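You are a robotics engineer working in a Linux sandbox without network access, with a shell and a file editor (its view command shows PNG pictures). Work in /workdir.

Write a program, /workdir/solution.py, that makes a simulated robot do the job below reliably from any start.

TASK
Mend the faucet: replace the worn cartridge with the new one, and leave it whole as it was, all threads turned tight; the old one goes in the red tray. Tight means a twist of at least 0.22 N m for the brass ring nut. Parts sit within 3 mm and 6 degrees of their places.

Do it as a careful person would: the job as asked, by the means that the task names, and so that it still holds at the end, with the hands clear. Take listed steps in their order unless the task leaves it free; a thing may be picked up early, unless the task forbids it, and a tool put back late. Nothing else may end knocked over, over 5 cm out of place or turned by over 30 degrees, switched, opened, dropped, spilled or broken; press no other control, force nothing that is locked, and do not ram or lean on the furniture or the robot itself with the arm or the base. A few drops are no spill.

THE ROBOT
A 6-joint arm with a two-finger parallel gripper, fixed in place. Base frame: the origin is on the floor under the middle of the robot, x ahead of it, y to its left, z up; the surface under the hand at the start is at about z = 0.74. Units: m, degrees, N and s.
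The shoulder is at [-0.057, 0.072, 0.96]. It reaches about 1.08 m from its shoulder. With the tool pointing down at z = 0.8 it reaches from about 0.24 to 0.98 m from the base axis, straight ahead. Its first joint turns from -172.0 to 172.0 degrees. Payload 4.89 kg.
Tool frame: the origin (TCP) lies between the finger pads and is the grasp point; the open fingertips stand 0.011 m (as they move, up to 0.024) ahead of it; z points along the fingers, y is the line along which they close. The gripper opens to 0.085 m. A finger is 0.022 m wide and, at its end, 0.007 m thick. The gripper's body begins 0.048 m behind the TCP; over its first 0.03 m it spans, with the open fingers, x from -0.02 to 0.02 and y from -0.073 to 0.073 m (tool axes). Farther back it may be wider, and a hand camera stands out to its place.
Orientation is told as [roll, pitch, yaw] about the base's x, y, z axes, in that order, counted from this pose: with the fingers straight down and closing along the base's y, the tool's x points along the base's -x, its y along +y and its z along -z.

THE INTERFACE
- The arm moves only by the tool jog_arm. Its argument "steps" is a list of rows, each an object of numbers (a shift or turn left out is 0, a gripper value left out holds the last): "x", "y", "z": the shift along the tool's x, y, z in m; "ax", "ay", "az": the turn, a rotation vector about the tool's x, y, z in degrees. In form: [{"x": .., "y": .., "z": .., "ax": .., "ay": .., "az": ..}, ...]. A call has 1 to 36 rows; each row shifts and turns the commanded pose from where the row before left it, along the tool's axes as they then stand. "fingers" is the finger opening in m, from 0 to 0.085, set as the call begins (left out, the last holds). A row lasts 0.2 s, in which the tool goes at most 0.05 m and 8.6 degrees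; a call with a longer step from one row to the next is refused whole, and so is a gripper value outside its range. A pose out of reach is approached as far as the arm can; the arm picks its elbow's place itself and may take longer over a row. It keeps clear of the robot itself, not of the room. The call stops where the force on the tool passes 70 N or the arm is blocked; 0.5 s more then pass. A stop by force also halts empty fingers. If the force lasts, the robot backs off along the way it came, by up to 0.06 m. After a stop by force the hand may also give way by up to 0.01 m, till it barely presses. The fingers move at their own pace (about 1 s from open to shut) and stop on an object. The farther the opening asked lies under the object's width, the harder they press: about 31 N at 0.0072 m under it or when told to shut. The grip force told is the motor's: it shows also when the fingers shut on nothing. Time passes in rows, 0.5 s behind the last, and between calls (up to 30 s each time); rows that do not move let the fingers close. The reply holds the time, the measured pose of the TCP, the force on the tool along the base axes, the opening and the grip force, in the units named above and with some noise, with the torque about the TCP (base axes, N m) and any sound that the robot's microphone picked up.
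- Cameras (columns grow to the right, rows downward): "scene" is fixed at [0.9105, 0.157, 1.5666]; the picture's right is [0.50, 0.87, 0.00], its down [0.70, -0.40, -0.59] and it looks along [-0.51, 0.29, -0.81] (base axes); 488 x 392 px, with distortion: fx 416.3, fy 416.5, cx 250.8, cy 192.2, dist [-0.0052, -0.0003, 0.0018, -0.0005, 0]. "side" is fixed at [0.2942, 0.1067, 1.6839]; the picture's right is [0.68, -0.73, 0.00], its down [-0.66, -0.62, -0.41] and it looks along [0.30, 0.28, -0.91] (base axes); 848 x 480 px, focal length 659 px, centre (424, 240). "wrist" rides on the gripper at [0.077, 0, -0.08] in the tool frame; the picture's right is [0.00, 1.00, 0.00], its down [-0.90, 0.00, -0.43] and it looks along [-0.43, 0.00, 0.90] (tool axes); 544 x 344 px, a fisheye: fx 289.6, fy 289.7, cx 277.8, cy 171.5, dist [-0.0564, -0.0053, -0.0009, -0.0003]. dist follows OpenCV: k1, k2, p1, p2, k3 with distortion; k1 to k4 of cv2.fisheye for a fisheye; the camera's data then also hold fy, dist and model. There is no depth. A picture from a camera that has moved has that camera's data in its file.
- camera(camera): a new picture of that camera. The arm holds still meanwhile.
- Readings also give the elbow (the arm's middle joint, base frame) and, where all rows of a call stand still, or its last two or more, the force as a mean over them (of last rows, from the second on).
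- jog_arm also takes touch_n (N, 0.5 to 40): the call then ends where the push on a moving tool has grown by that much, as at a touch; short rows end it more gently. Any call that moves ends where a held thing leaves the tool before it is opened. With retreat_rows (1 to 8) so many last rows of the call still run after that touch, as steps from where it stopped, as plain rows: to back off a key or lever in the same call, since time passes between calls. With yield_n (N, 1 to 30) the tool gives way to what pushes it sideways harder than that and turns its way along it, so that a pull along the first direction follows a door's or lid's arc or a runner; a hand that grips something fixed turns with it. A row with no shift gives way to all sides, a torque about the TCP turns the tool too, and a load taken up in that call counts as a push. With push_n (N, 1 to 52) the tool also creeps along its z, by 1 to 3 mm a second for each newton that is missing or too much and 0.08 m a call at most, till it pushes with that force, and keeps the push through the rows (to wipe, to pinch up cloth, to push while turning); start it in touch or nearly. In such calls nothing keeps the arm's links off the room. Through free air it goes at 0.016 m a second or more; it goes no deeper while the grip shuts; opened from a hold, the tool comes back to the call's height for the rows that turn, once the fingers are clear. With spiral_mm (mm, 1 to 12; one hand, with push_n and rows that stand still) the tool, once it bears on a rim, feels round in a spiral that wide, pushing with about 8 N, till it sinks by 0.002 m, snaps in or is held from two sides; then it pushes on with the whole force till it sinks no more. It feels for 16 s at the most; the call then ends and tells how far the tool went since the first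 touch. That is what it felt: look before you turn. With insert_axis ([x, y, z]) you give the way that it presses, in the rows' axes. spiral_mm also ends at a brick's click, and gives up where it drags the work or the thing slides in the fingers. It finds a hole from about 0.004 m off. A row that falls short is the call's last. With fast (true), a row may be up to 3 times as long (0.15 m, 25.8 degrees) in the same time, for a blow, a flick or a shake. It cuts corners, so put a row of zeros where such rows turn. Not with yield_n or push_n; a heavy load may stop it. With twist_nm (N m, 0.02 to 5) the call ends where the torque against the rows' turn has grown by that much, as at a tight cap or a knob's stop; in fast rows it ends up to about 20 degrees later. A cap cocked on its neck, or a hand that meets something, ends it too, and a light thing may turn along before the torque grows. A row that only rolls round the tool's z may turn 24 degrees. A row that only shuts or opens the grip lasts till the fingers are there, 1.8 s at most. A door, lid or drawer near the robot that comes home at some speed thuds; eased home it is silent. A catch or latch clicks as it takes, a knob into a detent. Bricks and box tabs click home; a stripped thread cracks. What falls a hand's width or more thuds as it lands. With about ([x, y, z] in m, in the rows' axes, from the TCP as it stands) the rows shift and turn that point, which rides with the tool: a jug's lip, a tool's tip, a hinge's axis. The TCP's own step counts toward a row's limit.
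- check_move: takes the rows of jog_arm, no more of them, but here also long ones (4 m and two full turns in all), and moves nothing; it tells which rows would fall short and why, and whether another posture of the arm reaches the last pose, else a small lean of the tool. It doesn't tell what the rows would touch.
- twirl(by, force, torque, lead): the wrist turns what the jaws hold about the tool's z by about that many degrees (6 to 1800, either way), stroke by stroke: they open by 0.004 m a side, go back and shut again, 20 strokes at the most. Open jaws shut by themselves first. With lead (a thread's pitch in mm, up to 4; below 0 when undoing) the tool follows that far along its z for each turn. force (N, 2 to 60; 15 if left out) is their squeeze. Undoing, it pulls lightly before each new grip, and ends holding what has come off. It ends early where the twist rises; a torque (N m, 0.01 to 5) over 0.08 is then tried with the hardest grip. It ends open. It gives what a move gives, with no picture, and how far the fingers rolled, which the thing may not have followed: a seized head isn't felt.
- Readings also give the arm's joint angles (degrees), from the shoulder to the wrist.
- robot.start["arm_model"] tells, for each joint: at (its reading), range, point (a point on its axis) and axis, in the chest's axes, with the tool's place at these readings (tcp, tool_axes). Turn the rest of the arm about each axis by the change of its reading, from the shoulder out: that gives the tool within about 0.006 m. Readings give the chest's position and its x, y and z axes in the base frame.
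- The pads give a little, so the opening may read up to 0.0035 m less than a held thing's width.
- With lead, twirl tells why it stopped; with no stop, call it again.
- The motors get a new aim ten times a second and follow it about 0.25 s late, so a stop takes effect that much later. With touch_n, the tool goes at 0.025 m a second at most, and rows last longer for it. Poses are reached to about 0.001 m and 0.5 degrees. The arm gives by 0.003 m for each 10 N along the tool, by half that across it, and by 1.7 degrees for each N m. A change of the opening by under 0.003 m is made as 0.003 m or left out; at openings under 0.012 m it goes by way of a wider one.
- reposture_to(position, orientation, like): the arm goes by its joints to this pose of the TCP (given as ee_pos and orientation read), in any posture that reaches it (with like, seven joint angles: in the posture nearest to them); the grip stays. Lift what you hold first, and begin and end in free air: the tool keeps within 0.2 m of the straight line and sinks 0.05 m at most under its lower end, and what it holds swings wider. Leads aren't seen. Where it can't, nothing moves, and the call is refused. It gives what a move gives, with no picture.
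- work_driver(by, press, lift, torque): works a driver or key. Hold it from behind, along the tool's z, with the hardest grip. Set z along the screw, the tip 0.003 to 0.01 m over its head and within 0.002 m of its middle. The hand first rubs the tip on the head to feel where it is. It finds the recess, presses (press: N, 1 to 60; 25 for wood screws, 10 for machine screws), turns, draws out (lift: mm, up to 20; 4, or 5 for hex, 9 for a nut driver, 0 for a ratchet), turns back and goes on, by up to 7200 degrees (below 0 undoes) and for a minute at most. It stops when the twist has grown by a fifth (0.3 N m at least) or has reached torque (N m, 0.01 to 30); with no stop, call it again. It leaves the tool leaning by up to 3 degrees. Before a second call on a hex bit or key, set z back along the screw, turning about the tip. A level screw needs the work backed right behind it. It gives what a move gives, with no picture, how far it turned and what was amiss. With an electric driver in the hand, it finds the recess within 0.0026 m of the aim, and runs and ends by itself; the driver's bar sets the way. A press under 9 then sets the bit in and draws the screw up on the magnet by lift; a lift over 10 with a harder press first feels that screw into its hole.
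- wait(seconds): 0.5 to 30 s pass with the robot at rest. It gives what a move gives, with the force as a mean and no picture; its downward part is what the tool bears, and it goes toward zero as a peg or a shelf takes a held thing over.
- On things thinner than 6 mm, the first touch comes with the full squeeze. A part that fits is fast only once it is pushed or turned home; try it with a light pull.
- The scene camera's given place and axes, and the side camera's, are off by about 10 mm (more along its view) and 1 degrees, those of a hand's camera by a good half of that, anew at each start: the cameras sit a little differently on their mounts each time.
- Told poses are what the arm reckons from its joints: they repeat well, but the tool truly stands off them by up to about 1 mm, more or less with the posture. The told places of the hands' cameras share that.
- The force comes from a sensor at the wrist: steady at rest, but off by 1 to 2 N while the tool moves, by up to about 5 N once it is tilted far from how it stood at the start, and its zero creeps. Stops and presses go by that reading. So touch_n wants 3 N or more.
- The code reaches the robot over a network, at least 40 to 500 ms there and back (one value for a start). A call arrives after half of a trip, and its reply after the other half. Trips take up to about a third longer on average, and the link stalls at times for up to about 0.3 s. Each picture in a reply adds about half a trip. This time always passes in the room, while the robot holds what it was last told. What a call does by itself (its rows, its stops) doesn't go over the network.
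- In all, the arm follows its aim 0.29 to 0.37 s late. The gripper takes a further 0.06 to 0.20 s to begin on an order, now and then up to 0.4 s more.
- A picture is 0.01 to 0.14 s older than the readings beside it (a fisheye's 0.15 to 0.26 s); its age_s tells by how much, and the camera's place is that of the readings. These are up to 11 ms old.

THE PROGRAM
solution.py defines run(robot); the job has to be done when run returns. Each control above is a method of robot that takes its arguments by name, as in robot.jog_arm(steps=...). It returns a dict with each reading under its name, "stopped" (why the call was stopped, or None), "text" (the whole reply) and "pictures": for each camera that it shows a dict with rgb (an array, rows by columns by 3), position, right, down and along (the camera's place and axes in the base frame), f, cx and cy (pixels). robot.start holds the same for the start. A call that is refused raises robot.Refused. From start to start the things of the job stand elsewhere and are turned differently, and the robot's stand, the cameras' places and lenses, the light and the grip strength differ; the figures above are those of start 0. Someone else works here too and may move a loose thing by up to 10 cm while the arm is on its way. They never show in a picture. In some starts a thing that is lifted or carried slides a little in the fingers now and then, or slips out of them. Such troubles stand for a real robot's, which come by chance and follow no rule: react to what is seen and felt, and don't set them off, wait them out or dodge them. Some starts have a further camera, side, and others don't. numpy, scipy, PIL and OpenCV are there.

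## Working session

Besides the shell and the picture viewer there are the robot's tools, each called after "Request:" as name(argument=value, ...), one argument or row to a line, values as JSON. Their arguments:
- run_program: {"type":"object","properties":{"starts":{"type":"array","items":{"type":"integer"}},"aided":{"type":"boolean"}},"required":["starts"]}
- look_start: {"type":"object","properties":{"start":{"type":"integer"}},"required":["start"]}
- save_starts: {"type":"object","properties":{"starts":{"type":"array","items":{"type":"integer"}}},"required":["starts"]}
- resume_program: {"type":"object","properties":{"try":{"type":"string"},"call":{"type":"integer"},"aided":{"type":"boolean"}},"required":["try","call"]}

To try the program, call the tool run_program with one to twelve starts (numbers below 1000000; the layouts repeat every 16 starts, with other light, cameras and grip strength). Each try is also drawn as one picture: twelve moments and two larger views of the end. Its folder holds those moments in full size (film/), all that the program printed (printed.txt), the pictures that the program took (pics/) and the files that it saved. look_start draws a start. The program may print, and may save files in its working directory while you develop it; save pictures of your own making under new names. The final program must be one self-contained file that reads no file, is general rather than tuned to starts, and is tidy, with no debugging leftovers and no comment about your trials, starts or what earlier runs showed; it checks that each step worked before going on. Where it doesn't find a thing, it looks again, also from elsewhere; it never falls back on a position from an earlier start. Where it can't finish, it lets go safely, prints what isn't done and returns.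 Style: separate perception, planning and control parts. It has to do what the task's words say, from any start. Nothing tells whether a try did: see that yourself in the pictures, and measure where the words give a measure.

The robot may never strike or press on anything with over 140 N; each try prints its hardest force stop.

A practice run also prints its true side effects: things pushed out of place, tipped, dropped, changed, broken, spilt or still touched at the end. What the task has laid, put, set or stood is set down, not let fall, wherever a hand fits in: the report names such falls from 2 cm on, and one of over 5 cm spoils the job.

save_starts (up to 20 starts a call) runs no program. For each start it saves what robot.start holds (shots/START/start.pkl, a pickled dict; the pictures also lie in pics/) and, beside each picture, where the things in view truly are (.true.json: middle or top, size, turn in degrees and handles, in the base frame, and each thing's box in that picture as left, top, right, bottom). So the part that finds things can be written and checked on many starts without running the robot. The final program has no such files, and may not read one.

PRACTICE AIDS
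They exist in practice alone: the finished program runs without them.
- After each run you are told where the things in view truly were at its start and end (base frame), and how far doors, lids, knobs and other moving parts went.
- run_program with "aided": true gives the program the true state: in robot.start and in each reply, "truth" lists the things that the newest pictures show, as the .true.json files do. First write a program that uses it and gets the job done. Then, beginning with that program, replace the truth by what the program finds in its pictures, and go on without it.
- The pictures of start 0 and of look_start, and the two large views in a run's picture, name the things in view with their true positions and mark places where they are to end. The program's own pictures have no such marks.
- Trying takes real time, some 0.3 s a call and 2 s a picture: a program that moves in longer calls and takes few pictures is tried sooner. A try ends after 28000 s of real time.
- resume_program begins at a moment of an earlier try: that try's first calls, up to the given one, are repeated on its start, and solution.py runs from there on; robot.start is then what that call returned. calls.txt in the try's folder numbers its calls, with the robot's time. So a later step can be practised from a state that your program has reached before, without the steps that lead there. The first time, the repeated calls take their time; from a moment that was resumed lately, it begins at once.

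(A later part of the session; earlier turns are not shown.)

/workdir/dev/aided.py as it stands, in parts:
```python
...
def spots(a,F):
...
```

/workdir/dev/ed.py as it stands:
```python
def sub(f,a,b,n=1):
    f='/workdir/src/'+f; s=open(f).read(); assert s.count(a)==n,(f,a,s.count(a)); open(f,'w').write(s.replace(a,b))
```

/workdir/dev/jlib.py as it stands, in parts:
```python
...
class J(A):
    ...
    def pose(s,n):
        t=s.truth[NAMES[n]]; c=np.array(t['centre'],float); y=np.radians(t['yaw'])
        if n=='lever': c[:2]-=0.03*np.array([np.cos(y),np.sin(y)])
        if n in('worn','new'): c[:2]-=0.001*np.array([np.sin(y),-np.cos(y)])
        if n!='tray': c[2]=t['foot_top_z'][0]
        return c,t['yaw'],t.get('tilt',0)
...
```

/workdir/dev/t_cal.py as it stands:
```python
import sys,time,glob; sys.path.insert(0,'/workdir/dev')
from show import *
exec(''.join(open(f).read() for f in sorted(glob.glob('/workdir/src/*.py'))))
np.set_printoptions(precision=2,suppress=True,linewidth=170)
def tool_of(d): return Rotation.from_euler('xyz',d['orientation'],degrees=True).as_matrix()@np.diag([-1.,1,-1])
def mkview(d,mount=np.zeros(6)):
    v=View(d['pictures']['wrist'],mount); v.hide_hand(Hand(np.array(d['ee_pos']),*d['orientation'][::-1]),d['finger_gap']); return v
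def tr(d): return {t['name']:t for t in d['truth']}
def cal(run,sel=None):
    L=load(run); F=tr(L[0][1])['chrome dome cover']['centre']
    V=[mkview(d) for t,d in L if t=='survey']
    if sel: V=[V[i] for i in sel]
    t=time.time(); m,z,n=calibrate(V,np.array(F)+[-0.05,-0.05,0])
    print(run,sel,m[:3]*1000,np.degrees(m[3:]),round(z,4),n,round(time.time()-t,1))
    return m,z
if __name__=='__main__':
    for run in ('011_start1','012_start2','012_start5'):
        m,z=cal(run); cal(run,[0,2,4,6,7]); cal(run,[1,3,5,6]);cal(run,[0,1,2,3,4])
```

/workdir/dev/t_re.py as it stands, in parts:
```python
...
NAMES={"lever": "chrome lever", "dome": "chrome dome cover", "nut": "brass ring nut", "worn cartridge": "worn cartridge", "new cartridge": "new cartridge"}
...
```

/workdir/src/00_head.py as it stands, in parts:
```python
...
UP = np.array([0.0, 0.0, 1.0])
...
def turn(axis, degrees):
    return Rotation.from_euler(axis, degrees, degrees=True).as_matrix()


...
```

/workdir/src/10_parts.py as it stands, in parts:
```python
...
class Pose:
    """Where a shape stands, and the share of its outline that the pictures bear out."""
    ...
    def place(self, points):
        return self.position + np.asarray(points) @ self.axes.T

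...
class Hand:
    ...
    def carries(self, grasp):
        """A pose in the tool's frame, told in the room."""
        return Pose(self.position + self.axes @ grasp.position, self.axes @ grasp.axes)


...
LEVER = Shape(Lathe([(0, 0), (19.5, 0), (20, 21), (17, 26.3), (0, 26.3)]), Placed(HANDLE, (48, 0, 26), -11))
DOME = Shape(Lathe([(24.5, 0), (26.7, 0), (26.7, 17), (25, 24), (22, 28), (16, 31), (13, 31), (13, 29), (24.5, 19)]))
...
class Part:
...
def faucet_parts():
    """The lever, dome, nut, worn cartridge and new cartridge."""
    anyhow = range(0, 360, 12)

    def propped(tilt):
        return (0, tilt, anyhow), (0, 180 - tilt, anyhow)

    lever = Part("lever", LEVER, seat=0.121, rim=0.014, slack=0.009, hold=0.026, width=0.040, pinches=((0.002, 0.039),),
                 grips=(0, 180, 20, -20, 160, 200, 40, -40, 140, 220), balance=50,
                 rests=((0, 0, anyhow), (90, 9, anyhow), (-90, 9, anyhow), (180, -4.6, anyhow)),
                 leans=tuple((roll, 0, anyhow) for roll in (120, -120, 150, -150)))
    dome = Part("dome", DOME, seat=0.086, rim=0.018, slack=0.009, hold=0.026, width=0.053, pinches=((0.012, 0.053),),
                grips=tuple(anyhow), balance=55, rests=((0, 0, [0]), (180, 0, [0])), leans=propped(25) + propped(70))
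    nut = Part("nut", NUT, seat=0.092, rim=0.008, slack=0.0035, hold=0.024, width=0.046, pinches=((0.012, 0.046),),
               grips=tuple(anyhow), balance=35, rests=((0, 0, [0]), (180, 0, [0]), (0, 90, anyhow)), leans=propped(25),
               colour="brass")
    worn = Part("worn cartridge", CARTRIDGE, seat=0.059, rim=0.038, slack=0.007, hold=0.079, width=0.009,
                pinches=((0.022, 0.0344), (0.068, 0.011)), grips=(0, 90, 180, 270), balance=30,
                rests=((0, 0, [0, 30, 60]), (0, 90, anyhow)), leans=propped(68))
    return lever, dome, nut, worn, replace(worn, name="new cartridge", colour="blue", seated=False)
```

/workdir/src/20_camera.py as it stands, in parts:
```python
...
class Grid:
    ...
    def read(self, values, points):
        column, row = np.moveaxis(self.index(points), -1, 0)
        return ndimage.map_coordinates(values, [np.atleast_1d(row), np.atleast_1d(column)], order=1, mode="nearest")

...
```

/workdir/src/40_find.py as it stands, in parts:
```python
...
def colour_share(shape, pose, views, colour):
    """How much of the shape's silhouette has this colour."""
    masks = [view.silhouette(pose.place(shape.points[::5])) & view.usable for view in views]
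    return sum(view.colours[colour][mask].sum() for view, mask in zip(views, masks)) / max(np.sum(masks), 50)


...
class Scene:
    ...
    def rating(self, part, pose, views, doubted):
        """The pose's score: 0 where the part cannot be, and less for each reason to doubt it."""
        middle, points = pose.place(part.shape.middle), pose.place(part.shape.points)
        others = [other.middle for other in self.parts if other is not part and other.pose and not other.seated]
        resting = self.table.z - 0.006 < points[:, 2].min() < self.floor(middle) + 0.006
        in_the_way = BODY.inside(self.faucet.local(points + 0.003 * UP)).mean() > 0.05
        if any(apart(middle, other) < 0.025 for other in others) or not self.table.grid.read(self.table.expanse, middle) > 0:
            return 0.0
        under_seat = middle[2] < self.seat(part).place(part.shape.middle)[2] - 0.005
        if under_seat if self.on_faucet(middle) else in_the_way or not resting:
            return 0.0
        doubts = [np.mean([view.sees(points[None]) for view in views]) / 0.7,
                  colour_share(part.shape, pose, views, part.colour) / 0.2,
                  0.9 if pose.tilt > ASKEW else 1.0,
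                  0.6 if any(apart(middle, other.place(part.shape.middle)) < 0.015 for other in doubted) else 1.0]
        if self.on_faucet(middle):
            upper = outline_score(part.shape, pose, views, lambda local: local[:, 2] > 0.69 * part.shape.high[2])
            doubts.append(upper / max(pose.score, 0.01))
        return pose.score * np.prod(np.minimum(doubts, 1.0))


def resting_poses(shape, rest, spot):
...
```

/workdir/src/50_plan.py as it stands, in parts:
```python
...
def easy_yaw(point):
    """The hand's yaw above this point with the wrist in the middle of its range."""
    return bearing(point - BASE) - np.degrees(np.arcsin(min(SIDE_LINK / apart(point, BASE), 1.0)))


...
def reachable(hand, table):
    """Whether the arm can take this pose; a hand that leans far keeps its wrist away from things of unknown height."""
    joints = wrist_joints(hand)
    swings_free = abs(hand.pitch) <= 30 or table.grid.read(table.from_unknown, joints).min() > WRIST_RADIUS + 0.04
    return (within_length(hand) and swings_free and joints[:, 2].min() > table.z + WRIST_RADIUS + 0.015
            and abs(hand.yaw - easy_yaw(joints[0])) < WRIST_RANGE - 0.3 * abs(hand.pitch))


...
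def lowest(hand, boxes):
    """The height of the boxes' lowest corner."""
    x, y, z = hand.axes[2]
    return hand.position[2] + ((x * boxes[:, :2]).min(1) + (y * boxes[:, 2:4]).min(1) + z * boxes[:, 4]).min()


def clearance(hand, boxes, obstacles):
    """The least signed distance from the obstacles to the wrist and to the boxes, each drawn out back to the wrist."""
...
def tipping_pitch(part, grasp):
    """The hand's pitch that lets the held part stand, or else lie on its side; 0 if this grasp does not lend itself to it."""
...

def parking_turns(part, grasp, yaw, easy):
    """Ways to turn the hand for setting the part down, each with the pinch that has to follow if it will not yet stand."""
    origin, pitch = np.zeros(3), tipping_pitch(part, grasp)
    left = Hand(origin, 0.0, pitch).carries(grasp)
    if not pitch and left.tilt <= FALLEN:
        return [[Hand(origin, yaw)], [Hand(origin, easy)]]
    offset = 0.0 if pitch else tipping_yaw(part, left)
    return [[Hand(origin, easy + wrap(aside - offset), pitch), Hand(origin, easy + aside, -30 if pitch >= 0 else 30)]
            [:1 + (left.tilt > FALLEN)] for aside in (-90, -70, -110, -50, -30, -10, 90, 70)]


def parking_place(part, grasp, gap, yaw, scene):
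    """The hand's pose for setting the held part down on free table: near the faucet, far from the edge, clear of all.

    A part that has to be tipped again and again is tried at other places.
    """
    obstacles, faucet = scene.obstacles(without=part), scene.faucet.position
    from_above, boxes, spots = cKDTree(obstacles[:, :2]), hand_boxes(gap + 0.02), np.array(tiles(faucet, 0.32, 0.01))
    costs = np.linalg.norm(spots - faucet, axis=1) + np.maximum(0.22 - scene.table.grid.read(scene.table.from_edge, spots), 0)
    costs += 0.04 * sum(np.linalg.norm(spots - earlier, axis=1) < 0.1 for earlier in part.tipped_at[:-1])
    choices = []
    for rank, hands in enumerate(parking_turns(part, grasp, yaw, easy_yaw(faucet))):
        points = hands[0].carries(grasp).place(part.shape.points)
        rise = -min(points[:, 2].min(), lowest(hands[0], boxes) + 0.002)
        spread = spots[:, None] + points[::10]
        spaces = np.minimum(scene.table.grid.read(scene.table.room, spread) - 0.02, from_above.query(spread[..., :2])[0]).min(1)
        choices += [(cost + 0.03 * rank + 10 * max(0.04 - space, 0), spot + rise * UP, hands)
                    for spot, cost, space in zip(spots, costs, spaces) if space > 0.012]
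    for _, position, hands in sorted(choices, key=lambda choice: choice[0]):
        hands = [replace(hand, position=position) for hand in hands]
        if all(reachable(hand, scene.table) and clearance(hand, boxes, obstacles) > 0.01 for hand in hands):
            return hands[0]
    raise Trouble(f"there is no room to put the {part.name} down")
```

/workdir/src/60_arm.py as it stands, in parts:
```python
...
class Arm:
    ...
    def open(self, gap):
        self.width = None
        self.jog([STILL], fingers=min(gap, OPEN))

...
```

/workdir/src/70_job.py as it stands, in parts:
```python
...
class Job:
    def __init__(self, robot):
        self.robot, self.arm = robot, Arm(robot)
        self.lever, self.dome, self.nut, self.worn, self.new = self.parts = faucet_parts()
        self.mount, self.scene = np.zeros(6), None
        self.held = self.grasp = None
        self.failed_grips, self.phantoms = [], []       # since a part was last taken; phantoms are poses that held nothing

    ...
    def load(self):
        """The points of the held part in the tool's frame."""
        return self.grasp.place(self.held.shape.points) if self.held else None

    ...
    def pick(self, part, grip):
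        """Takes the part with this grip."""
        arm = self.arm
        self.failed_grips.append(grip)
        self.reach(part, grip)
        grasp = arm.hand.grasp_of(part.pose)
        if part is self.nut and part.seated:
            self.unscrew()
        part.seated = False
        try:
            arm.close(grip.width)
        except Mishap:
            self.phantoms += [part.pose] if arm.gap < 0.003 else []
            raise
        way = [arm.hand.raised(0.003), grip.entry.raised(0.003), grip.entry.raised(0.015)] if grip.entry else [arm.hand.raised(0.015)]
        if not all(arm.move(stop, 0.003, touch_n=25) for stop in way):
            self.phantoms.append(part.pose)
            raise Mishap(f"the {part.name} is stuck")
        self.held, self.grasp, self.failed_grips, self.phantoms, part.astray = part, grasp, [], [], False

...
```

```bash
cd /workdir; cp -r src dev/src_027; cd dev; python - <<'E'
from ed import sub
sub('10_parts.py', '''balance=55, rests=((0, 0, [0]), (180, 0, [0])), leans=propped(25) + propped(70))''',
 '''balance=55, rests=((0, 0, [0]), (180, 0, [0]), (0, 90, anyhow)),
                leans=propped(25) + propped(65))''')
sub('50_plan.py', '''def parking_turns(part, grasp, yaw, easy):
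    """Ways to turn the hand for setting the part down, each with the pinch that has to follow if it will not yet stand."""
    origin, pitch = np.zeros(3), tipping_pitch(part, grasp)
    left''', '''def parking_turns(part, grasp, pitch, yaw, easy):
    """Ways to turn the hand for setting the part down, each with the pinch that has to follow if it will not yet stand."""
    origin = np.zeros(3)
    left''')
sub('50_plan.py', '''    A part that has to be tipped again and again is tried at other places.
''', '''    A part that has to be tipped again and again is tried at other places; where room is short, it is tipped less.
''')
sub('50_plan.py', '''    choices = []
    for rank, hands in enumerate(parking_turns(part, grasp, yaw, easy_yaw(faucet))):
        points = hands[0].carries(grasp).place(part.shape.points)
        rise = -min(points[:, 2].min(), lowest(hands[0], boxes) + 0.002)
        spread = spots[:, None] + points[::10]
        spaces = np.minimum(scene.table.grid.read(scene.table.room, spread) - 0.02, from_above.query(spread[..., :2])[0]).min(1)
        choices += [(cost + 0.03 * rank + 10 * max(0.04 - space, 0), spot + rise * UP, hands)
                    for spot, cost, space in zip(spots, costs, spaces) if space > 0.012]
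    for _, position, hands in sorted(choices, key=lambda choice: choice[0]):
        hands = [replace(hand, position=position) for hand in hands]
        if all(reachable(hand, scene.table) and clearance(hand, boxes, obstacles) > 0.01 for hand in hands):
            return hands[0]
''', '''    for pitch in tipping_pitch(part, grasp) * np.array([1.0, 0.8, 0.6, 0.0]):
        choices = []
        for rank, hands in enumerate(parking_turns(part, grasp, pitch, yaw, easy_yaw(faucet))):
            points = hands[0].carries(grasp).place(part.shape.points)
            rise = -min(points[:, 2].min(), lowest(hands[0], boxes) + 0.002)
            spread = spots[:, None] + points[::10]
            spaces = np.minimum(scene.table.grid.read(scene.table.room, spread) - 0.02, from_above.query(spread[..., :2])[0])
            choices += [(cost + 0.03 * rank + 10 * max(0.04 - space, 0), spot + rise * UP, hands)
                        for spot, cost, space in zip(spots, costs, spaces.min(1)) if space > 0.012]
        for _, position, hands in sorted(choices, key=lambda choice: choice[0]):
            hands = [replace(hand, position=position) for hand in hands]
            if all(reachable(hand, scene.table) and clearance(hand, boxes, obstacles) > 0.01 for hand in hands):
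                return hands[0]
''')
sub('70_job.py', '''            self.phantoms += [part.pose] if arm.gap < 0.003 else []
''', '''            self.phantoms.append(part.pose)
''')
sub('70_job.py', "phantoms are poses that held nothing", "phantoms are poses that proved wrong")
E
cd ..; ./mk.sh final; cat dev/t_re.py dev/t_fp.py | head -80; grep -n "find_part dome" runs/027_start4[345]/printed.txt | cut -c1-220 | head -60
```

```text
1724 solution.py
from t_cal import *
NAMES={"lever": "chrome lever", "dome": "chrome dome cover", "nut": "brass ring nut", "worn cartridge": "worn cartridge", "new cartridge": "new cartridge"}
def rebuild(run):
    D=load(run); L=[(c,d) for c,d in D['log'] if 'wrist' in d['pictures']]
    m=D['mount']; faucet=Pose(np.array(D['faucet'][0]),turn('z',D['faucet'][1]))
    views=[mkview(d,m) for c,d in L[2:10]]
    table=Table(views,faucet); parts=faucet_parts()
    tray=find_tray(views[::2],table) or find_tray(views[1::2],table)
    scene=Scene(table,faucet,tray,parts); table.map_out(np.vstack([scene.things(),*[s for v in views for s in colour_blobs(v,'blue',0.0005,table.grid,table.z+0.02)]]))
    for v in views: v.faucet=faucet
    parts[4].pose=find_part(parts[4],scene,views[1::2],faucet.position,0.35)
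    table.map_out(scene.things())
    def view(d):
        v=mkview(d,m); v.faucet=faucet; return v
    return scene,parts,L,view
def fp(p): return f"{p.position*1000} yaw {p.yaw:.0f} tilt {p.tilt:.0f} sc {p.score:.2f}" if p else 'None'
if __name__=='__main__':
  for run in sys.argv[1:]:
    scene,parts,L,view=rebuild(run); parts[4].pose=None
    print(run); seen={}
    for (c0,a),(c1,b) in zip(L[10:],L[11:]):
        if np.abs(np.subtract(a['ee_pos'],b['ee_pos'])[:2]).max()>0.003 or abs(abs(wrap(a['orientation'][2]-b['orientation'][2]))-90)>3 or a['finger_gap']<0.08: continue
        for part in parts:
            t=tr(b).get(NAMES[part.name])
            if not t or apart(t['centre'],b['ee_pos'])>0.04 or t['centre'][2]>0.79: continue
            key=(part.name,tuple(t['centre'])); seen[key]=seen.get(key,0)+1
            if seen[key]>2: continue
            V=[view(a),view(b)]; part.seated=False; rests=part.rests; t0=time.time()
            part.pose=Pose(np.array(b['ee_pos']))
            print(c1,part.name,'TRUE',t['centre'],t['yaw'],t['tilt'],'=>',fp(find_part(part,scene,V,np.array(b['ee_pos']),0.03)),f'{time.time()-t0:.1f}s')
            out=[]
            for r in rests:
                part.rests=(r,); p=find_part(part,scene,V,np.array(b['ee_pos']),0.03); out.append(f"{r[:2]}: {p.score:.2f}/{p.tilt:.0f}" if p else '-')
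            print('      ',out); part.rests=rests; part.pose=None
from t_re import *
from t_ov import overlay
def setup(run,upto):
    """scene with the true places of the other parts as of call upto"""
    scene,parts,L,view=rebuild(run); return scene,parts,L,view
def truth_at(L,call):
    T={}
    for c,d in L:
        if int(c)<=call: T.update(tr(d))
    return T
def place_others(scene,parts,T,skip):
    for p in parts:
        t=T.get(NAMES[p.name])
        if p is skip or not t: continue
        c=np.array(t['centre'],float); y=t['yaw']
        if p.name=='lever': c-=0.03*heading(y)
        c[2]=t['foot_top_z'][0]; p.pose=Pose(c,turn('z',y)); p.seated=apart(c,scene.faucet.position)<0.01
if __name__=='__main__':
    run,name=sys.argv[1:3]; scene,parts,L,view=rebuild(run); part=[p for p in parts if p.name.startswith(name)][0]; ims=[]
    calls=[int(c) for c,d in L]
    for a in sys.argv[3:]:
        call,radius=a.split(':'); call=int(call); k=max(i for i,c in enumerate(calls) if c<=call)
        T=truth_at(L,call); place_others(scene,parts,T,part); part.seated=False
        V=[view(d) for c,d in L[k-1:k+1]]; t0=time.time(); t=T[NAMES[part.name]]
        p=find_part(part,scene,V,np.array(L[k][1]['ee_pos']),float(radius))
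        print(calls[k],radius,'TRUE',t['centre'],t['yaw'],t['tilt'],'=>',fp(p),p and p.place((part.shape.low+part.shape.high)/2)*1000,f'{time.time()-t0:.0f}s')
        if p: ims+=[overlay(v,part.shape,p.position,p.axes,0.07,300) for v in V]
    mont(ims,4)
runs/027_start43/printed.txt:28:  217  - find_part dome 2 views [0.2125 0.4062 0.771 ] 0.03 [0] => Pose([0.2471 0.438  0.7715] yaw -0.6 tilt 179.9 sc 0.40)  
runs/027_start43/printed.txt:29:  217  - find_part dome 2 views [0.2125 0.4062 0.771 ] 0.1 [0] => Pose([0.2471 0.4381 0.7715] yaw 0.2 tilt 179.9 sc 0.39)  cpu 10
runs/027_start43/printed.txt:76:  570    - find_part dome 2 views [0.2471 0.438  0.756 ] 0.03 [0] => Pose([0.2473 0.4371 0.7715] yaw 0.3 tilt 180.0 sc 0.45)  
runs/027_start43/printed.txt:128:  835    - find_part dome 2 views [0.2473 0.4371 0.756 ] 0.03 [0] => Pose([0.2474 0.4372 0.7716] yaw 0.5 tilt 180.0 sc 0.45)  
runs/027_start43/printed.txt:164: 1007    - find_part dome 2 views [0.2475 0.4371 0.7561] 0.03 [0] => Pose([0.2471 0.4372 0.7716] yaw -0.3 tilt 179.9 sc 0.44)  
runs/027_start43/printed.txt:175: 1061    - find_part dome 2 views [0.2782 0.3919 0.7674] 0.03 [0] => Pose([0.2834 0.3914 0.7407] yaw -0.2 tilt 0.0 sc 0.17)  
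runs/027_start43/printed.txt:176: 1061    - find_part dome 2 views [0.2782 0.3919 0.7674] 0.1 [0] => Pose([0.2834 0.3914 0.7407] yaw -0.2 tilt 0.0 sc 0.17)  cpu 12
runs/027_start43/printed.txt:178: 1082    - find_part dome 2 views [0.2782 0.3919 0.7674] 0.14 [1] => Pose([0.2793 0.391  0.7406] yaw 0.4 tilt 0.0 sc 0.13)  cpu 24
runs/027_start43/printed.txt:179: 1111    - find_part dome 2 views [0.2793 0.391  0.7561] 0.03 [1] => Pose([0.2806 0.3914 0.7716] yaw -0.0 tilt 180.0 sc 0.11)  
runs/027_start43/printed.txt:180: 1111    - find_part dome 2 views [0.2793 0.391  0.7561] 0.1 [1] => Pose([0.3194 0.3905 0.7407] yaw -0.3 tilt 0.0 sc 0.12)  cpu 12
runs/027_start43/printed.txt:182: 1138    - find_part dome 2 views [0.2782 0.3919 0.7674] 0.14 [2] => Pose([0.277  0.3914 0.7406] yaw 0.1 tilt 0.0 sc 0.11)  cpu 22
runs/027_start43/printed.txt:183: 1167    - find_part dome 2 views [0.277  0.3915 0.7561] 0.03 [2] => Pose([0.2854 0.3887 0.7406] yaw 0.1 tilt 0.0 sc 0.12)  
runs/027_start43/printed.txt:184: 1167    - find_part dome 2 views [0.277  0.3915 0.7561] 0.1 [2] => Pose([0.2854 0.3887 0.7406] yaw 0.1 tilt 0.0 sc 0.12)  cpu 11
runs/027_start43/printed.txt:186: 1187    - find_part dome 2 views [0.4374 0.4809 0.7407] 0.35 [3] => Pose([0.4867 0.5308 0.8217] yaw -13.3 tilt 2.6 sc 0.48)  cpu 64
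runs/027_start43/printed.txt:187: 1223    - find_part dome 2 views [0.487  0.5302 0.8372] 0.03 [3] => Pose([0.4841 0.5311 0.8261] yaw -1.0 tilt 1.1 sc 0.30)  
runs/027_start43/printed.txt:188: 1223    - find_part dome 2 views [0.487  0.5302 0.8372] 0.1 [3] => Pose([0.4841 0.5311 0.8261] yaw -1.0 tilt 1.1 sc 0.30)  cpu 21
runs/027_start43/printed.txt:190: 1256    - find_part dome 3 views [0.4374 0.4809 0.7407] 0.35 [4] => Pose([0.2705 0.393  0.7736] yaw -1.4 tilt 170.3 sc 0.25)  cpu 92
runs/027_start43/printed.txt:191: 1294    - find_part dome 2 views [0.2679 0.3928 0.7584] 0.03 [4] => Pose([0.2854 0.3898 0.7407] yaw -0.0 tilt 0.0 sc 0.14)  
runs/027_start43/printed.txt:192: 1294    - find_part dome 2 views [0.2679 0.3928 0.7584] 0.1 [4] => Pose([0.2854 0.3898 0.7407] yaw -0.0 tilt 0.0 sc 0.14)  cpu 12
runs/027_start43/printed.txt:199: 1331    - find_part dome 2 views [0.4841 0.5314 0.8416] 0.03 [0] => Pose([0.4851 0.5308 0.8252] yaw -1.4 tilt 1.6 sc 0.35)  
runs/027_start43/printed.txt:206: 1356    - find_part dome 2 views [0.4849 0.5311 0.8407] 0.03 [0] => Pose([0.4844 0.5315 0.8263] yaw -0.4 tilt 1.5 sc 0.29)  
runs/027_start43/printed.txt:207: 1356    - find_part dome 2 views [0.4849 0.5311 0.8407] 0.1 [0] => Pose([0.4844 0.5315 0.8263] yaw -0.4 tilt 1.5 sc 0.29)  cpu 19
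runs/027_start43/printed.txt:214: 1402    - find_part dome 2 views [0.4842 0.5318 0.8418] 0.03 [0] => Pose([0.4871 0.5307 0.8219] yaw -0.3 tilt 1.1 sc 0.50)  
runs/027_start43/printed.txt:221: 1431    - find_part dome 2 views [0.4869 0.5305 0.8374] 0.03 [0] => Pose([0.4842 0.5316 0.8267] yaw -0.4 tilt 1.1 sc 0.29)  
runs/027_start43/printed.txt:222: 1431    - find_part dome 2 views [0.4869 0.5305 0.8374] 0.1 [0] => Pose([0.4842 0.5316 0.8267] yaw -0.4 tilt 1.1 sc 0.29)  cpu 20
runs/027_start43/printed.txt:229: 1482    - find_part dome 2 views [0.484  0.5318 0.8422] 0.03 [0] => Pose([0.484  0.5309 0.8266] yaw 0.4 tilt 1.7 sc 0.29)  
runs/027_start43/printed.txt:230: 1482    - find_part dome 2 views [0.484  0.5318 0.8422] 0.1 [0] => Pose([0.484  0.5309 0.8266] yaw 0.4 tilt 1.7 sc 0.29)  cpu 22
runs/027_start43/printed.txt:237: 1532    - find_part dome 2 views [0.4839 0.5314 0.8421] 0.03 [0] => Pose([0.4851 0.5315 0.826 ] yaw -1.4 tilt 2.3 sc 0.31)  
runs/027_start43/printed.txt:238: 1532    - find_part dome 2 views [0.4839 0.5314 0.8421] 0.1 [0] => Pose([0.4851 0.5315 0.826 ] yaw -1.4 tilt 2.3 sc 0.31)  cpu 22
runs/027_start43/printed.txt:245: 1584    - find_part dome 2 views [0.4846 0.5318 0.8415] 0.03 [0] => Pose([0.4841 0.5309 0.8262] yaw -1.6 tilt 1.4 sc 0.31)  
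runs/027_start43/printed.txt:246: 1584    - find_part dome 2 views [0.4846 0.5318 0.8415] 0.1 [0] => Pose([0.4841 0.5309 0.8262] yaw -1.6 tilt 1.4 sc 0.31)  cpu 20
runs/027_start43/printed.txt:253: 1634    - find_part dome 2 views [0.4841 0.5313 0.8417] 0.03 [0] => Pose([0.4854 0.5258 0.831 ] yaw 149.3 tilt 16.4 sc 0.26)  
runs/027_start43/printed.txt:254: 1634    - find_part dome 2 views [0.4841 0.5313 0.8417] 0.1 [0] => Pose([0.4854 0.5258 0.831 ] yaw 149.3 tilt 16.4 sc 0.26)  cpu 15
runs/027_start43/printed.txt:261: 1679    - find_part dome 2 views [0.4828 0.5293 0.8458] 0.03 [0] => Pose([0.4855 0.5307 0.8245] yaw -0.5 tilt 1.6 sc 0.38)  
runs/027_start43/printed.txt:268: 1709    - find_part dome 2 views [0.4852 0.531  0.84  ] 0.03 [0] => Pose([0.4838 0.5273 0.8306] yaw 0.2 tilt 3.5 sc 0.27)  
runs/027_start43/printed.txt:269: 1709    - find_part dome 2 views [0.4852 0.531  0.84  ] 0.1 [0] => Pose([0.4838 0.5273 0.8306] yaw 0.2 tilt 3.5 sc 0.27)  cpu 19
runs/027_start43/printed.txt:276: 1757    - find_part dome 2 views [0.484  0.5283 0.846 ] 0.03 [0] => Pose([0.4853 0.5306 0.8249] yaw -0.5 tilt 1.9 sc 0.36)  
runs/027_start43/printed.txt:283: 1784    - find_part dome 2 views [0.485  0.531  0.8404] 0.03 [0] => Pose([0.4848 0.531  0.8255] yaw -1.1 tilt 1.0 sc 0.33)  
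runs/027_start44/printed.txt:28:  198  - find_part dome 2 views [0.4681 0.5462 0.7709] 0.03 [0] => Pose([0.4724 0.5166 0.7406] yaw 0.1 tilt 0.0 sc 0.21)  
runs/027_start44/printed.txt:29:  198  - find_part dome 2 views [0.4681 0.5462 0.7709] 0.1 [0] => Pose([0.4805 0.5056 0.7715] yaw -2.6 tilt 179.9 sc 0.46)  cpu 12
runs/027_start44/printed.txt:157:  912    - find_part dome 2 views [0.4805 0.5056 0.756 ] 0.03 [0] => Pose([0.4801 0.5055 0.7715] yaw -0.3 tilt 180.0 sc 0.39)  
runs/027_start44/printed.txt:169:  970    - find_part dome 2 views [0.5206 0.5025 0.7672] 0.03 [0] => Pose([0.5238 0.5007 0.7405] yaw 0.0 tilt 0.0 sc 0.17)  
runs/027_start44/printed.txt:170:  970    - find_part dome 2 views [0.5206 0.5025 0.7672] 0.1 [0] => Pose([0.5238 0.5007 0.7405] yaw 0.0 tilt 0.0 sc 0.17)  cpu 16
runs/027_start44/printed.txt:172:  996    - find_part dome 2 views [0.5206 0.5025 0.7672] 0.14 [1] => Pose([0.6854 0.4804 0.8223] yaw 0.4 tilt 2.4 sc 0.33)  cpu 32
runs/027_start44/printed.txt:173: 1032    - find_part dome 2 views [0.6849 0.48   0.8378] 0.03 [1] => Pose([0.6863 0.4798 0.8216] yaw 0.6 tilt 1.8 sc 0.47)  
runs/027_start44/printed.txt:180: 1059    - find_part dome 2 views [0.6859 0.4801 0.8371] 0.03 [0] => Pose([0.6966 0.4765 0.8428] yaw 169.7 tilt 74.2 sc 0.25)  
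runs/027_start44/printed.txt:181: 1059    - find_part dome 2 views [0.6859 0.4801 0.8371] 0.1 [0] => Pose([0.6966 0.4765 0.8428] yaw 169.7 tilt 74.2 sc 0.25)  cpu 23
runs/027_start44/printed.txt:183: 1092    - find_part dome 2 views [0.6859 0.4801 0.8371] 0.14 [1] => Pose([0.5157 0.5048 0.7406] yaw -0.2 tilt 0.0 sc 0.25)  cpu 35
runs/027_start44/printed.txt:184: 1130    - find_part dome 2 views [0.5157 0.5048 0.7561] 0.03 [1] => Pose([0.5239 0.5001 0.7405] yaw 0.1 tilt 0.0 sc 0.18)  
runs/027_start44/printed.txt:185: 1130    - find_part dome 2 views [0.5157 0.5048 0.7561] 0.1 [1] => Pose([0.5239 0.5001 0.7405] yaw 0.1 tilt 0.0 sc 0.18)  cpu 15
runs/027_start44/printed.txt:187: 1162    - find_part dome 2 views [0.6859 0.4801 0.8371] 0.14 [2] => Pose([0.6941 0.4699 0.8449] yaw 75.2 tilt 89.6 sc 0.27)  cpu 32
runs/027_start44/printed.txt:188: 1198    - find_part dome 2 views [0.6978 0.485  0.845 ] 0.03 [2] => Pose([0.6951 0.4745 0.8416] yaw -176.3 tilt 84.1 sc 0.15)  
runs/027_start44/printed.txt:189: 1198    - find_part dome 2 views [0.6978 0.485  0.845 ] 0.1 [2] => Pose([0.5809 0.377  0.7634] yaw -108.3 tilt 59.7 sc 0.20)  cpu 20
runs/027_start44/printed.txt:191: 1226    - find_part dome 2 views [0.6367 0.4302 0.7405] 0.35 [3] => Pose([0.6871 0.4794 0.8235] yaw -75.7 tilt 2.6 sc 0.23)  cpu 68
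runs/027_start44/printed.txt:192: 1263    - find_part dome 2 views [0.6869 0.4787 0.839 ] 0.03 [3] => Pose([0.683  0.4798 0.8275] yaw 0.0 tilt 1.8 sc 0.17)  
runs/027_start44/printed.txt:193: 1263    - find_part dome 2 views [0.6869 0.4787 0.839 ] 0.1 [3] => Pose([0.6021 0.3696 0.7623] yaw -96.0 tilt 60.7 sc 0.18)  cpu 23
runs/027_start44/printed.txt:195: 1298    - find_part dome 3 views [0.6367 0.4302 0.7405] 0.35 [4] => Pose([0.6756 0.4791 0.8427] yaw -16.5 tilt 27.1 sc 0.18)  cpu 94
runs/027_start44/printed.txt:196: 1336    - find_part dome 2 views [0.6826 0.478  0.8565] 0.03 [4] => Pose([0.6864 0.4717 0.8406] yaw 104.1 tilt 24.5 sc 0.14)  
runs/027_start44/printed.txt:197: 1336    - find_part dome 2 views [0.6826 0.478  0.8565] 0.1 [4] => Pose([0.7477 0.3685 0.7617] yaw -12.5 tilt 64.4 sc 0.14)  cpu 20
runs/027_start44/printed.txt:204: 1386    - find_part dome 2 views [0.6818 0.4775 0.847 ] 0.03 [0] => Pose([0.6864 0.4803 0.8216] yaw -0.9 tilt 2.1 sc 0.48)  
```

Request:
run_program(
  starts=[46],
)

```text
start 46: the program ran to its end; ended at 819 s after 303 calls; force stops 0; side effects: none; picture: runs/028_start46/film.png
truly, at the start (base frame, m): new cartridge middle [0.368, 0.465, 0.779], turned -93.0 degrees; chrome dome cover middle [0.587, 0.58, 0.841], turned 0.0 degrees; chrome lever middle [0.617, 0.58, 0.879], turned 0.0 degrees; red tray top [0.776, 0.435, 0.744], turned 1.0 degrees
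truly, at the end (base frame, m): new cartridge middle [0.587, 0.579, 0.838], turned 0.0 degrees; chrome dome cover middle [0.587, 0.58, 0.841], turned 1.0 degrees; chrome lever middle [0.617, 0.58, 0.879], turned 0.0 degrees; worn cartridge middle [0.766, 0.428, 0.783], turned 0.0 degrees; red tray top [0.776, 0.435, 0.744], turned 1.0 degrees; faucet leaflet middle [0.597, 0.799, 0.873], turned 13.0 degrees; red tray middle [0.776, 0.435, 0.754], turned 1.0 degrees
The faucet is mended, and the worn cartridge is in the red tray.
```

View /workdir/runs/028_start46/film.png

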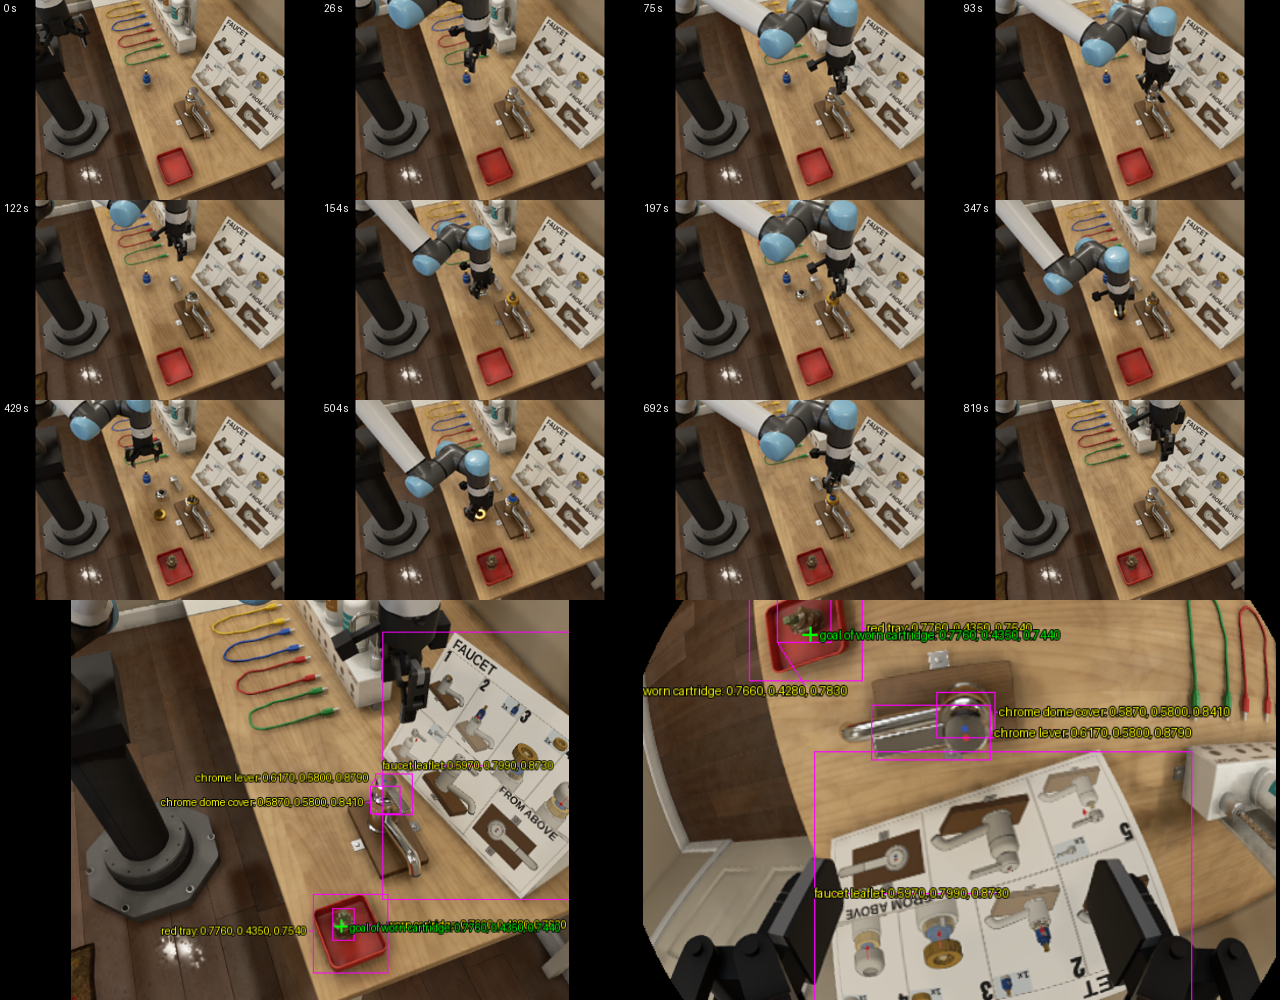

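```bash
cd /workdir/dev; cat > t_brass.py <<'E'
"""brass share of logged on-faucet poses of dome and lever"""
from t_re import *
import re,glob
for run in sys.argv[1:]:
    lines=[]
    for line in open(f'/workdir/runs/{run}/printed.txt'):
        k=re.match(r'\s*(\d+)\s+- find_part (dome|lever) (\d) views \[(.*?)\] (\S+) .*=> Pose\(\[(.*?)\] yaw (\S+) tilt (\S+) sc (\S+)\)',line)
        if k and float(k[6].split()[2])>0.81 and float(k[8])<6: lines.append(k)
    if not lines: continue
    D=load(run); L=[(c,d) for c,d in D['log'] if 'wrist' in d['pictures']]; m=D['mount']
    for k in lines[:6]:
        t=float(k[1]); sel=[(c,d) for c,d in L if d['t']<=t+4][-int(k[3]):]
        T={}
        for c,d in L:
            if int(c)<=int(sel[-1][0]): T.update(tr(d))
        sh={'dome':DOME,'lever':LEVER}[k[2]]; p=Pose(np.array(k[6].split(),float),turn('z',float(k[7]))); V=[mkview(d,m) for c,d in sel]
        tt=T[NAMES[k[2]]]; e=np.linalg.norm(p.place((sh.low+sh.high)/2)-tt['centre'])*1000
        print(run,t,k[2],'r',k[5],'sc',k[9],f'err {e:.0f}', 'brass %.2f'%colour_share(sh,p,V,'brass'),'other %.2f'%colour_share(sh,p,V,'other'),flush=True)
E
timeout 500 python t_brass.py $(cd ../runs; ls -d 027* 026* 025* 024* 023* 022*) 2>&1 | tail -70
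```

```text
024_start0 1189.0 dome r 0.03 sc 0.33 err 174 brass 0.39 other 0.66
024_start0 1189.0 dome r 0.1 sc 0.33 err 174 brass 0.39 other 0.66
024_start0 1228.0 dome r 0.14 sc 0.23 err 173 brass 0.55 other 0.70
024_start0 1265.0 dome r 0.03 sc 0.23 err 174 brass 0.45 other 0.70
024_start0 1265.0 dome r 0.1 sc 0.23 err 174 brass 0.45 other 0.70
024_start0 1298.0 dome r 0.35 sc 0.25 err 173 brass 0.52 other 0.65
026_start31 1028.0 lever r 0.03 sc 0.22 err 364 brass 0.02 other 0.43
026_start31 1028.0 lever r 0.1 sc 0.22 err 364 brass 0.02 other 0.43
026_start32 174.0 dome r 0.03 sc 0.53 err 1 brass 0.00 other 0.56
026_start32 174.0 dome r 0.1 sc 0.53 err 1 brass 0.00 other 0.56
026_start32 192.0 dome r 0.03 sc 0.54 err 2 brass 0.00 other 0.63
026_start34 764.0 dome r 0.14 sc 0.29 err 306 brass 0.50 other 0.74
026_start36 837.0 dome r 0.03 sc 0.46 err 2 brass 0.07 other 0.69
026_start37 150.0 dome r 0.03 sc 0.44 err 1 brass 0.01 other 0.65
026_start37 155.0 dome r 0.03 sc 0.45 err 2 brass 0.02 other 0.65
027_start43 1187.0 dome r 0.35 sc 0.48 err 261 brass 0.56 other 0.73
027_start43 1223.0 dome r 0.03 sc 0.30 err 260 brass 0.48 other 0.77
027_start43 1223.0 dome r 0.1 sc 0.30 err 260 brass 0.48 other 0.77
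027_start43 1331.0 dome r 0.03 sc 0.35 err 261 brass 0.49 other 0.79
027_start43 1356.0 dome r 0.03 sc 0.29 err 261 brass 0.48 other 0.77
027_start43 1356.0 dome r 0.1 sc 0.29 err 261 brass 0.48 other 0.77
027_start44 996.0 dome r 0.14 sc 0.33 err 177 brass 0.63 other 0.79
027_start44 1032.0 dome r 0.03 sc 0.47 err 178 brass 0.52 other 0.81
027_start44 1226.0 dome r 0.35 sc 0.23 err 179 brass 0.57 other 0.75
027_start44 1263.0 dome r 0.03 sc 0.17 err 177 brass 0.49 other 0.76
027_start44 1386.0 dome r 0.03 sc 0.48 err 178 brass 0.51 other 0.82
027_start44 1417.0 dome r 0.03 sc 0.46 err 178 brass 0.52 other 0.81
027_start45 1032.0 dome r 0.35 sc 0.29 err 215 brass 0.51 other 0.73
027_start45 1234.0 dome r 0.03 sc 0.26 err 207 brass 0.35 other 0.69
027_start45 1234.0 dome r 0.1 sc 0.26 err 207 brass 0.35 other 0.69
027_start45 1309.0 dome r 0.14 sc 0.28 err 206 brass 0.40 other 0.68
027_start45 1702.0 dome r 0.03 sc 0.16 err 205 brass 0.46 other 0.76
027_start45 1702.0 dome r 0.1 sc 0.16 err 205 brass 0.46 other 0.76
```

```bash
cd /workdir/dev; python - <<'E'
from ed import sub
sub('40_find.py', '''            doubts.append(upper / max(pose.score, 0.01))
''', '''            doubts.append(upper / max(pose.score, 0.01))
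            if part.shape in (DOME, LEVER):
                doubts.append(max(1.4 - 3 * colour_share(part.shape, pose, views, "brass"), 0.1))
''')
E
cd ..; ./mk.sh final; cd dev; (timeout 400 python t_replay.py 027_start43 1055 1230 0.14 > ../tmp/a.txt 2>&1 &); timeout 400 python t_replay.py 027_start44 960 1040 0.14; sleep 20; cat ../tmp/a.txt
```

```text
1726 solution.py
027_start44 new [590.12 565.25 740.53] yaw 65 tilt 0 sc 0.30
970 dome r0.03 old 0.17 => [531.16 491.05 767.31] yaw 120 tilt 90 sc 0.37 err 2 truetilt 90 2s
970 dome r0.1 old 0.17 => [531.16 491.05 767.31] yaw 120 tilt 90 sc 0.37 err 2 truetilt 90 15s
996 dome r0.14 old 0.33 => [530.86 490.39 767.22] yaw 118 tilt 90 sc 0.40 err 1 truetilt 90 31s
1032 dome r0.03 old 0.47 => [695.92 470.63 845.59] yaw 121 tilt 50 sc 0.05 err 188 truetilt 90 2s
027_start43 new [368.1  424.62 740.5 ] yaw 37 tilt 0 sc 0.43
1061 dome r0.03 old 0.17 => [287.21 381.75 767.4 ] yaw 131 tilt 90 sc 0.34 err 2 truetilt 90 2s
1061 dome r0.1 old 0.17 => [287.21 381.75 767.4 ] yaw 131 tilt 90 sc 0.34 err 2 truetilt 90 12s
1082 dome r0.14 old 0.13 => [287.3  381.18 767.36] yaw 131 tilt 90 sc 0.39 err 1 truetilt 90 23s
1111 dome r0.03 old 0.11 => [287.18 381.92 767.44] yaw 130 tilt 90 sc 0.33 err 2 truetilt 90 2s
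1111 dome r0.1 old 0.12 => [287.18 381.92 767.44] yaw 130 tilt 90 sc 0.33 err 2 truetilt 90 11s
1138 dome r0.14 old 0.11 => [288.75 382.53 767.3 ] yaw 129 tilt 90 sc 0.36 err 3 truetilt 90 23s
1167 dome r0.03 old 0.12 => [287.39 381.92 767.39] yaw 130 tilt 90 sc 0.34 err 2 truetilt 90 2s
```

```bash
cd /workdir; python - <<'E'
import ast,re,collections
src=open('solution.py').read(); t=ast.parse(src)
defs=set()
for n in ast.walk(t):
    if isinstance(n,(ast.FunctionDef,ast.ClassDef)): defs.add(n.name)
for n in t.body:
    if isinstance(n,ast.Assign):
        for x in ast.walk(n.targets[0]):
            if isinstance(x,ast.Name): defs.add(x.id)
    if isinstance(n,(ast.Import,ast.ImportFrom)):
        for a in n.names: defs.add(a.asname or a.name)
for n in ast.walk(t):
    if isinstance(n,ast.Attribute) and isinstance(n.ctx,ast.Store): defs.add(n.attr)
words=collections.Counter(re.findall(r'\w+',src))
print([d for d in defs if words[d]<2])
for f in ast.walk(t):
    if isinstance(f,ast.FunctionDef):
        st={x.id for x in ast.walk(f) if isinstance(x,ast.Name) and isinstance(x.ctx,ast.Store)}|{a.arg for a in f.args.args}
        ld={x.id for x in ast.walk(f) if isinstance(x,ast.Name) and isinstance(x.ctx,ast.Load)}
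        u=st-ld-{'_','self'}
        if u: print(f.name,u)
print(max(map(len,src.split('\n'))), sum(len(l)>130 for l in src.split('\n')))
E
```

```text
[]
fit_outline {'edges'}
134 3
```

```bash
cd /workdir; grep -n "frame\b" solution.py | cut -c1-150; grep -n "fit_outline(" solution.py | cut -c1-170; awk 'length>130{print FILENAME": "FNR": "$0}' src/*.py; grep -n "nearest_edges" -r src dev/*.py | cut -c1-120
```

```text
6:Units are m, degrees and N, in the robot's base frame unless said otherwise.
127:        """A pose in the room, told in the tool's frame."""
131:        """A pose in the tool's frame, told in the room."""
205:    """A union of solids, in a frame at the middle of the part's foot."""
625:def fit_outline(shape, start, views, spread, frame=np.eye(3), reaches=(5, 4, 3, 2, 2)):
628:    `spread` tells how far it may be off: along (mm) and about (degrees) the axes of `frame`.
631:    basis = np.kron(np.eye(2), frame) * np.append(np.array(spread[:3]) / 1000, np.radians(spread[3:]))
998:    """The hand as boxes in the tool's frame: from and to in x, the same in y, and the front in z."""
1346:        """The points of the held part in the tool's frame."""
625:def fit_outline(shape, start, views, spread, frame=np.eye(3), reaches=(5, 4, 3, 2, 2)):
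702:    pose = fit_outline(shape, rough, [view.halved for view in views], spread, reaches=(4, 3, 2))
703:    return fit_outline(shape, pose, views, spread, reaches=(3, 2, 2))
730:    roughs = [fit_outline(WHOLE, rough, small, (8, 8, 3, 0.3, 0.3, 5), reaches=(3, 2))
751:    pose = best(fit_outline(CARTRIDGE, pose.spun(yaw), views, RESTING, reaches=(3, 2, 2)) for yaw in range(0, 90, 11))
752:    quarters = [fit_outline(CARTRIDGE, pose.spun(yaw), views, RESTING, reaches=(2, 2, 2)) for yaw in range(0, 360, 90)]
1392:            faucet = fit_outline(WHOLE, faucet, views, (3, 3, 1, 0.05, 0.05, 2))
1419:            return fit_outline(part.shape, part.pose, views, (2, 2, 1.5, 0.2, 0.2, 2), reaches=(3, 2, 2))
1477:        now = fit_outline(part.shape, part.pose, [self.look()], RESTING, reaches=(4, 3, 2))
1626:        nut = fit_outline(NUT, Pose(middle + (self.nut.seat - 0.004) * UP), views, (2, 2, 2, 0.1, 0.1, 1))
src/40_find.py: 166:                               [part.pose.place(part.shape.points[::2]) for part in self.parts if part.pose and part is not without])
src/70_job.py: 141:             if np.linalg.norm(stop.position - hand.position) > 0.003 or abs(stop.yaw - hand.yaw) + abs(stop.pitch - hand.pitch) > 2:
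src/70_job.py: 194:         way = [arm.hand.raised(0.003), grip.entry.raised(0.003), grip.entry.raised(0.015)] if grip.entry else [arm.hand.raised(0.015)]
src/30_fit.py:34:def nearest_edges(view, shape, pose, reach):
src/30_fit.py:53:    found = [nearest_edges(view, shape, pose, 2.0) for view in views]
src/30_fit.py:73:            points, edges, normals, offset, strength = nearest_edges(view, shape, pose, reach)
dev/t_lug.py:14:            pts,_,_,off,st=nearest_edges(v,CARTRIDGE,f,2.0); l=f.local(pts); sel=(l[:,1]<-0.0173)&(np.ab
```

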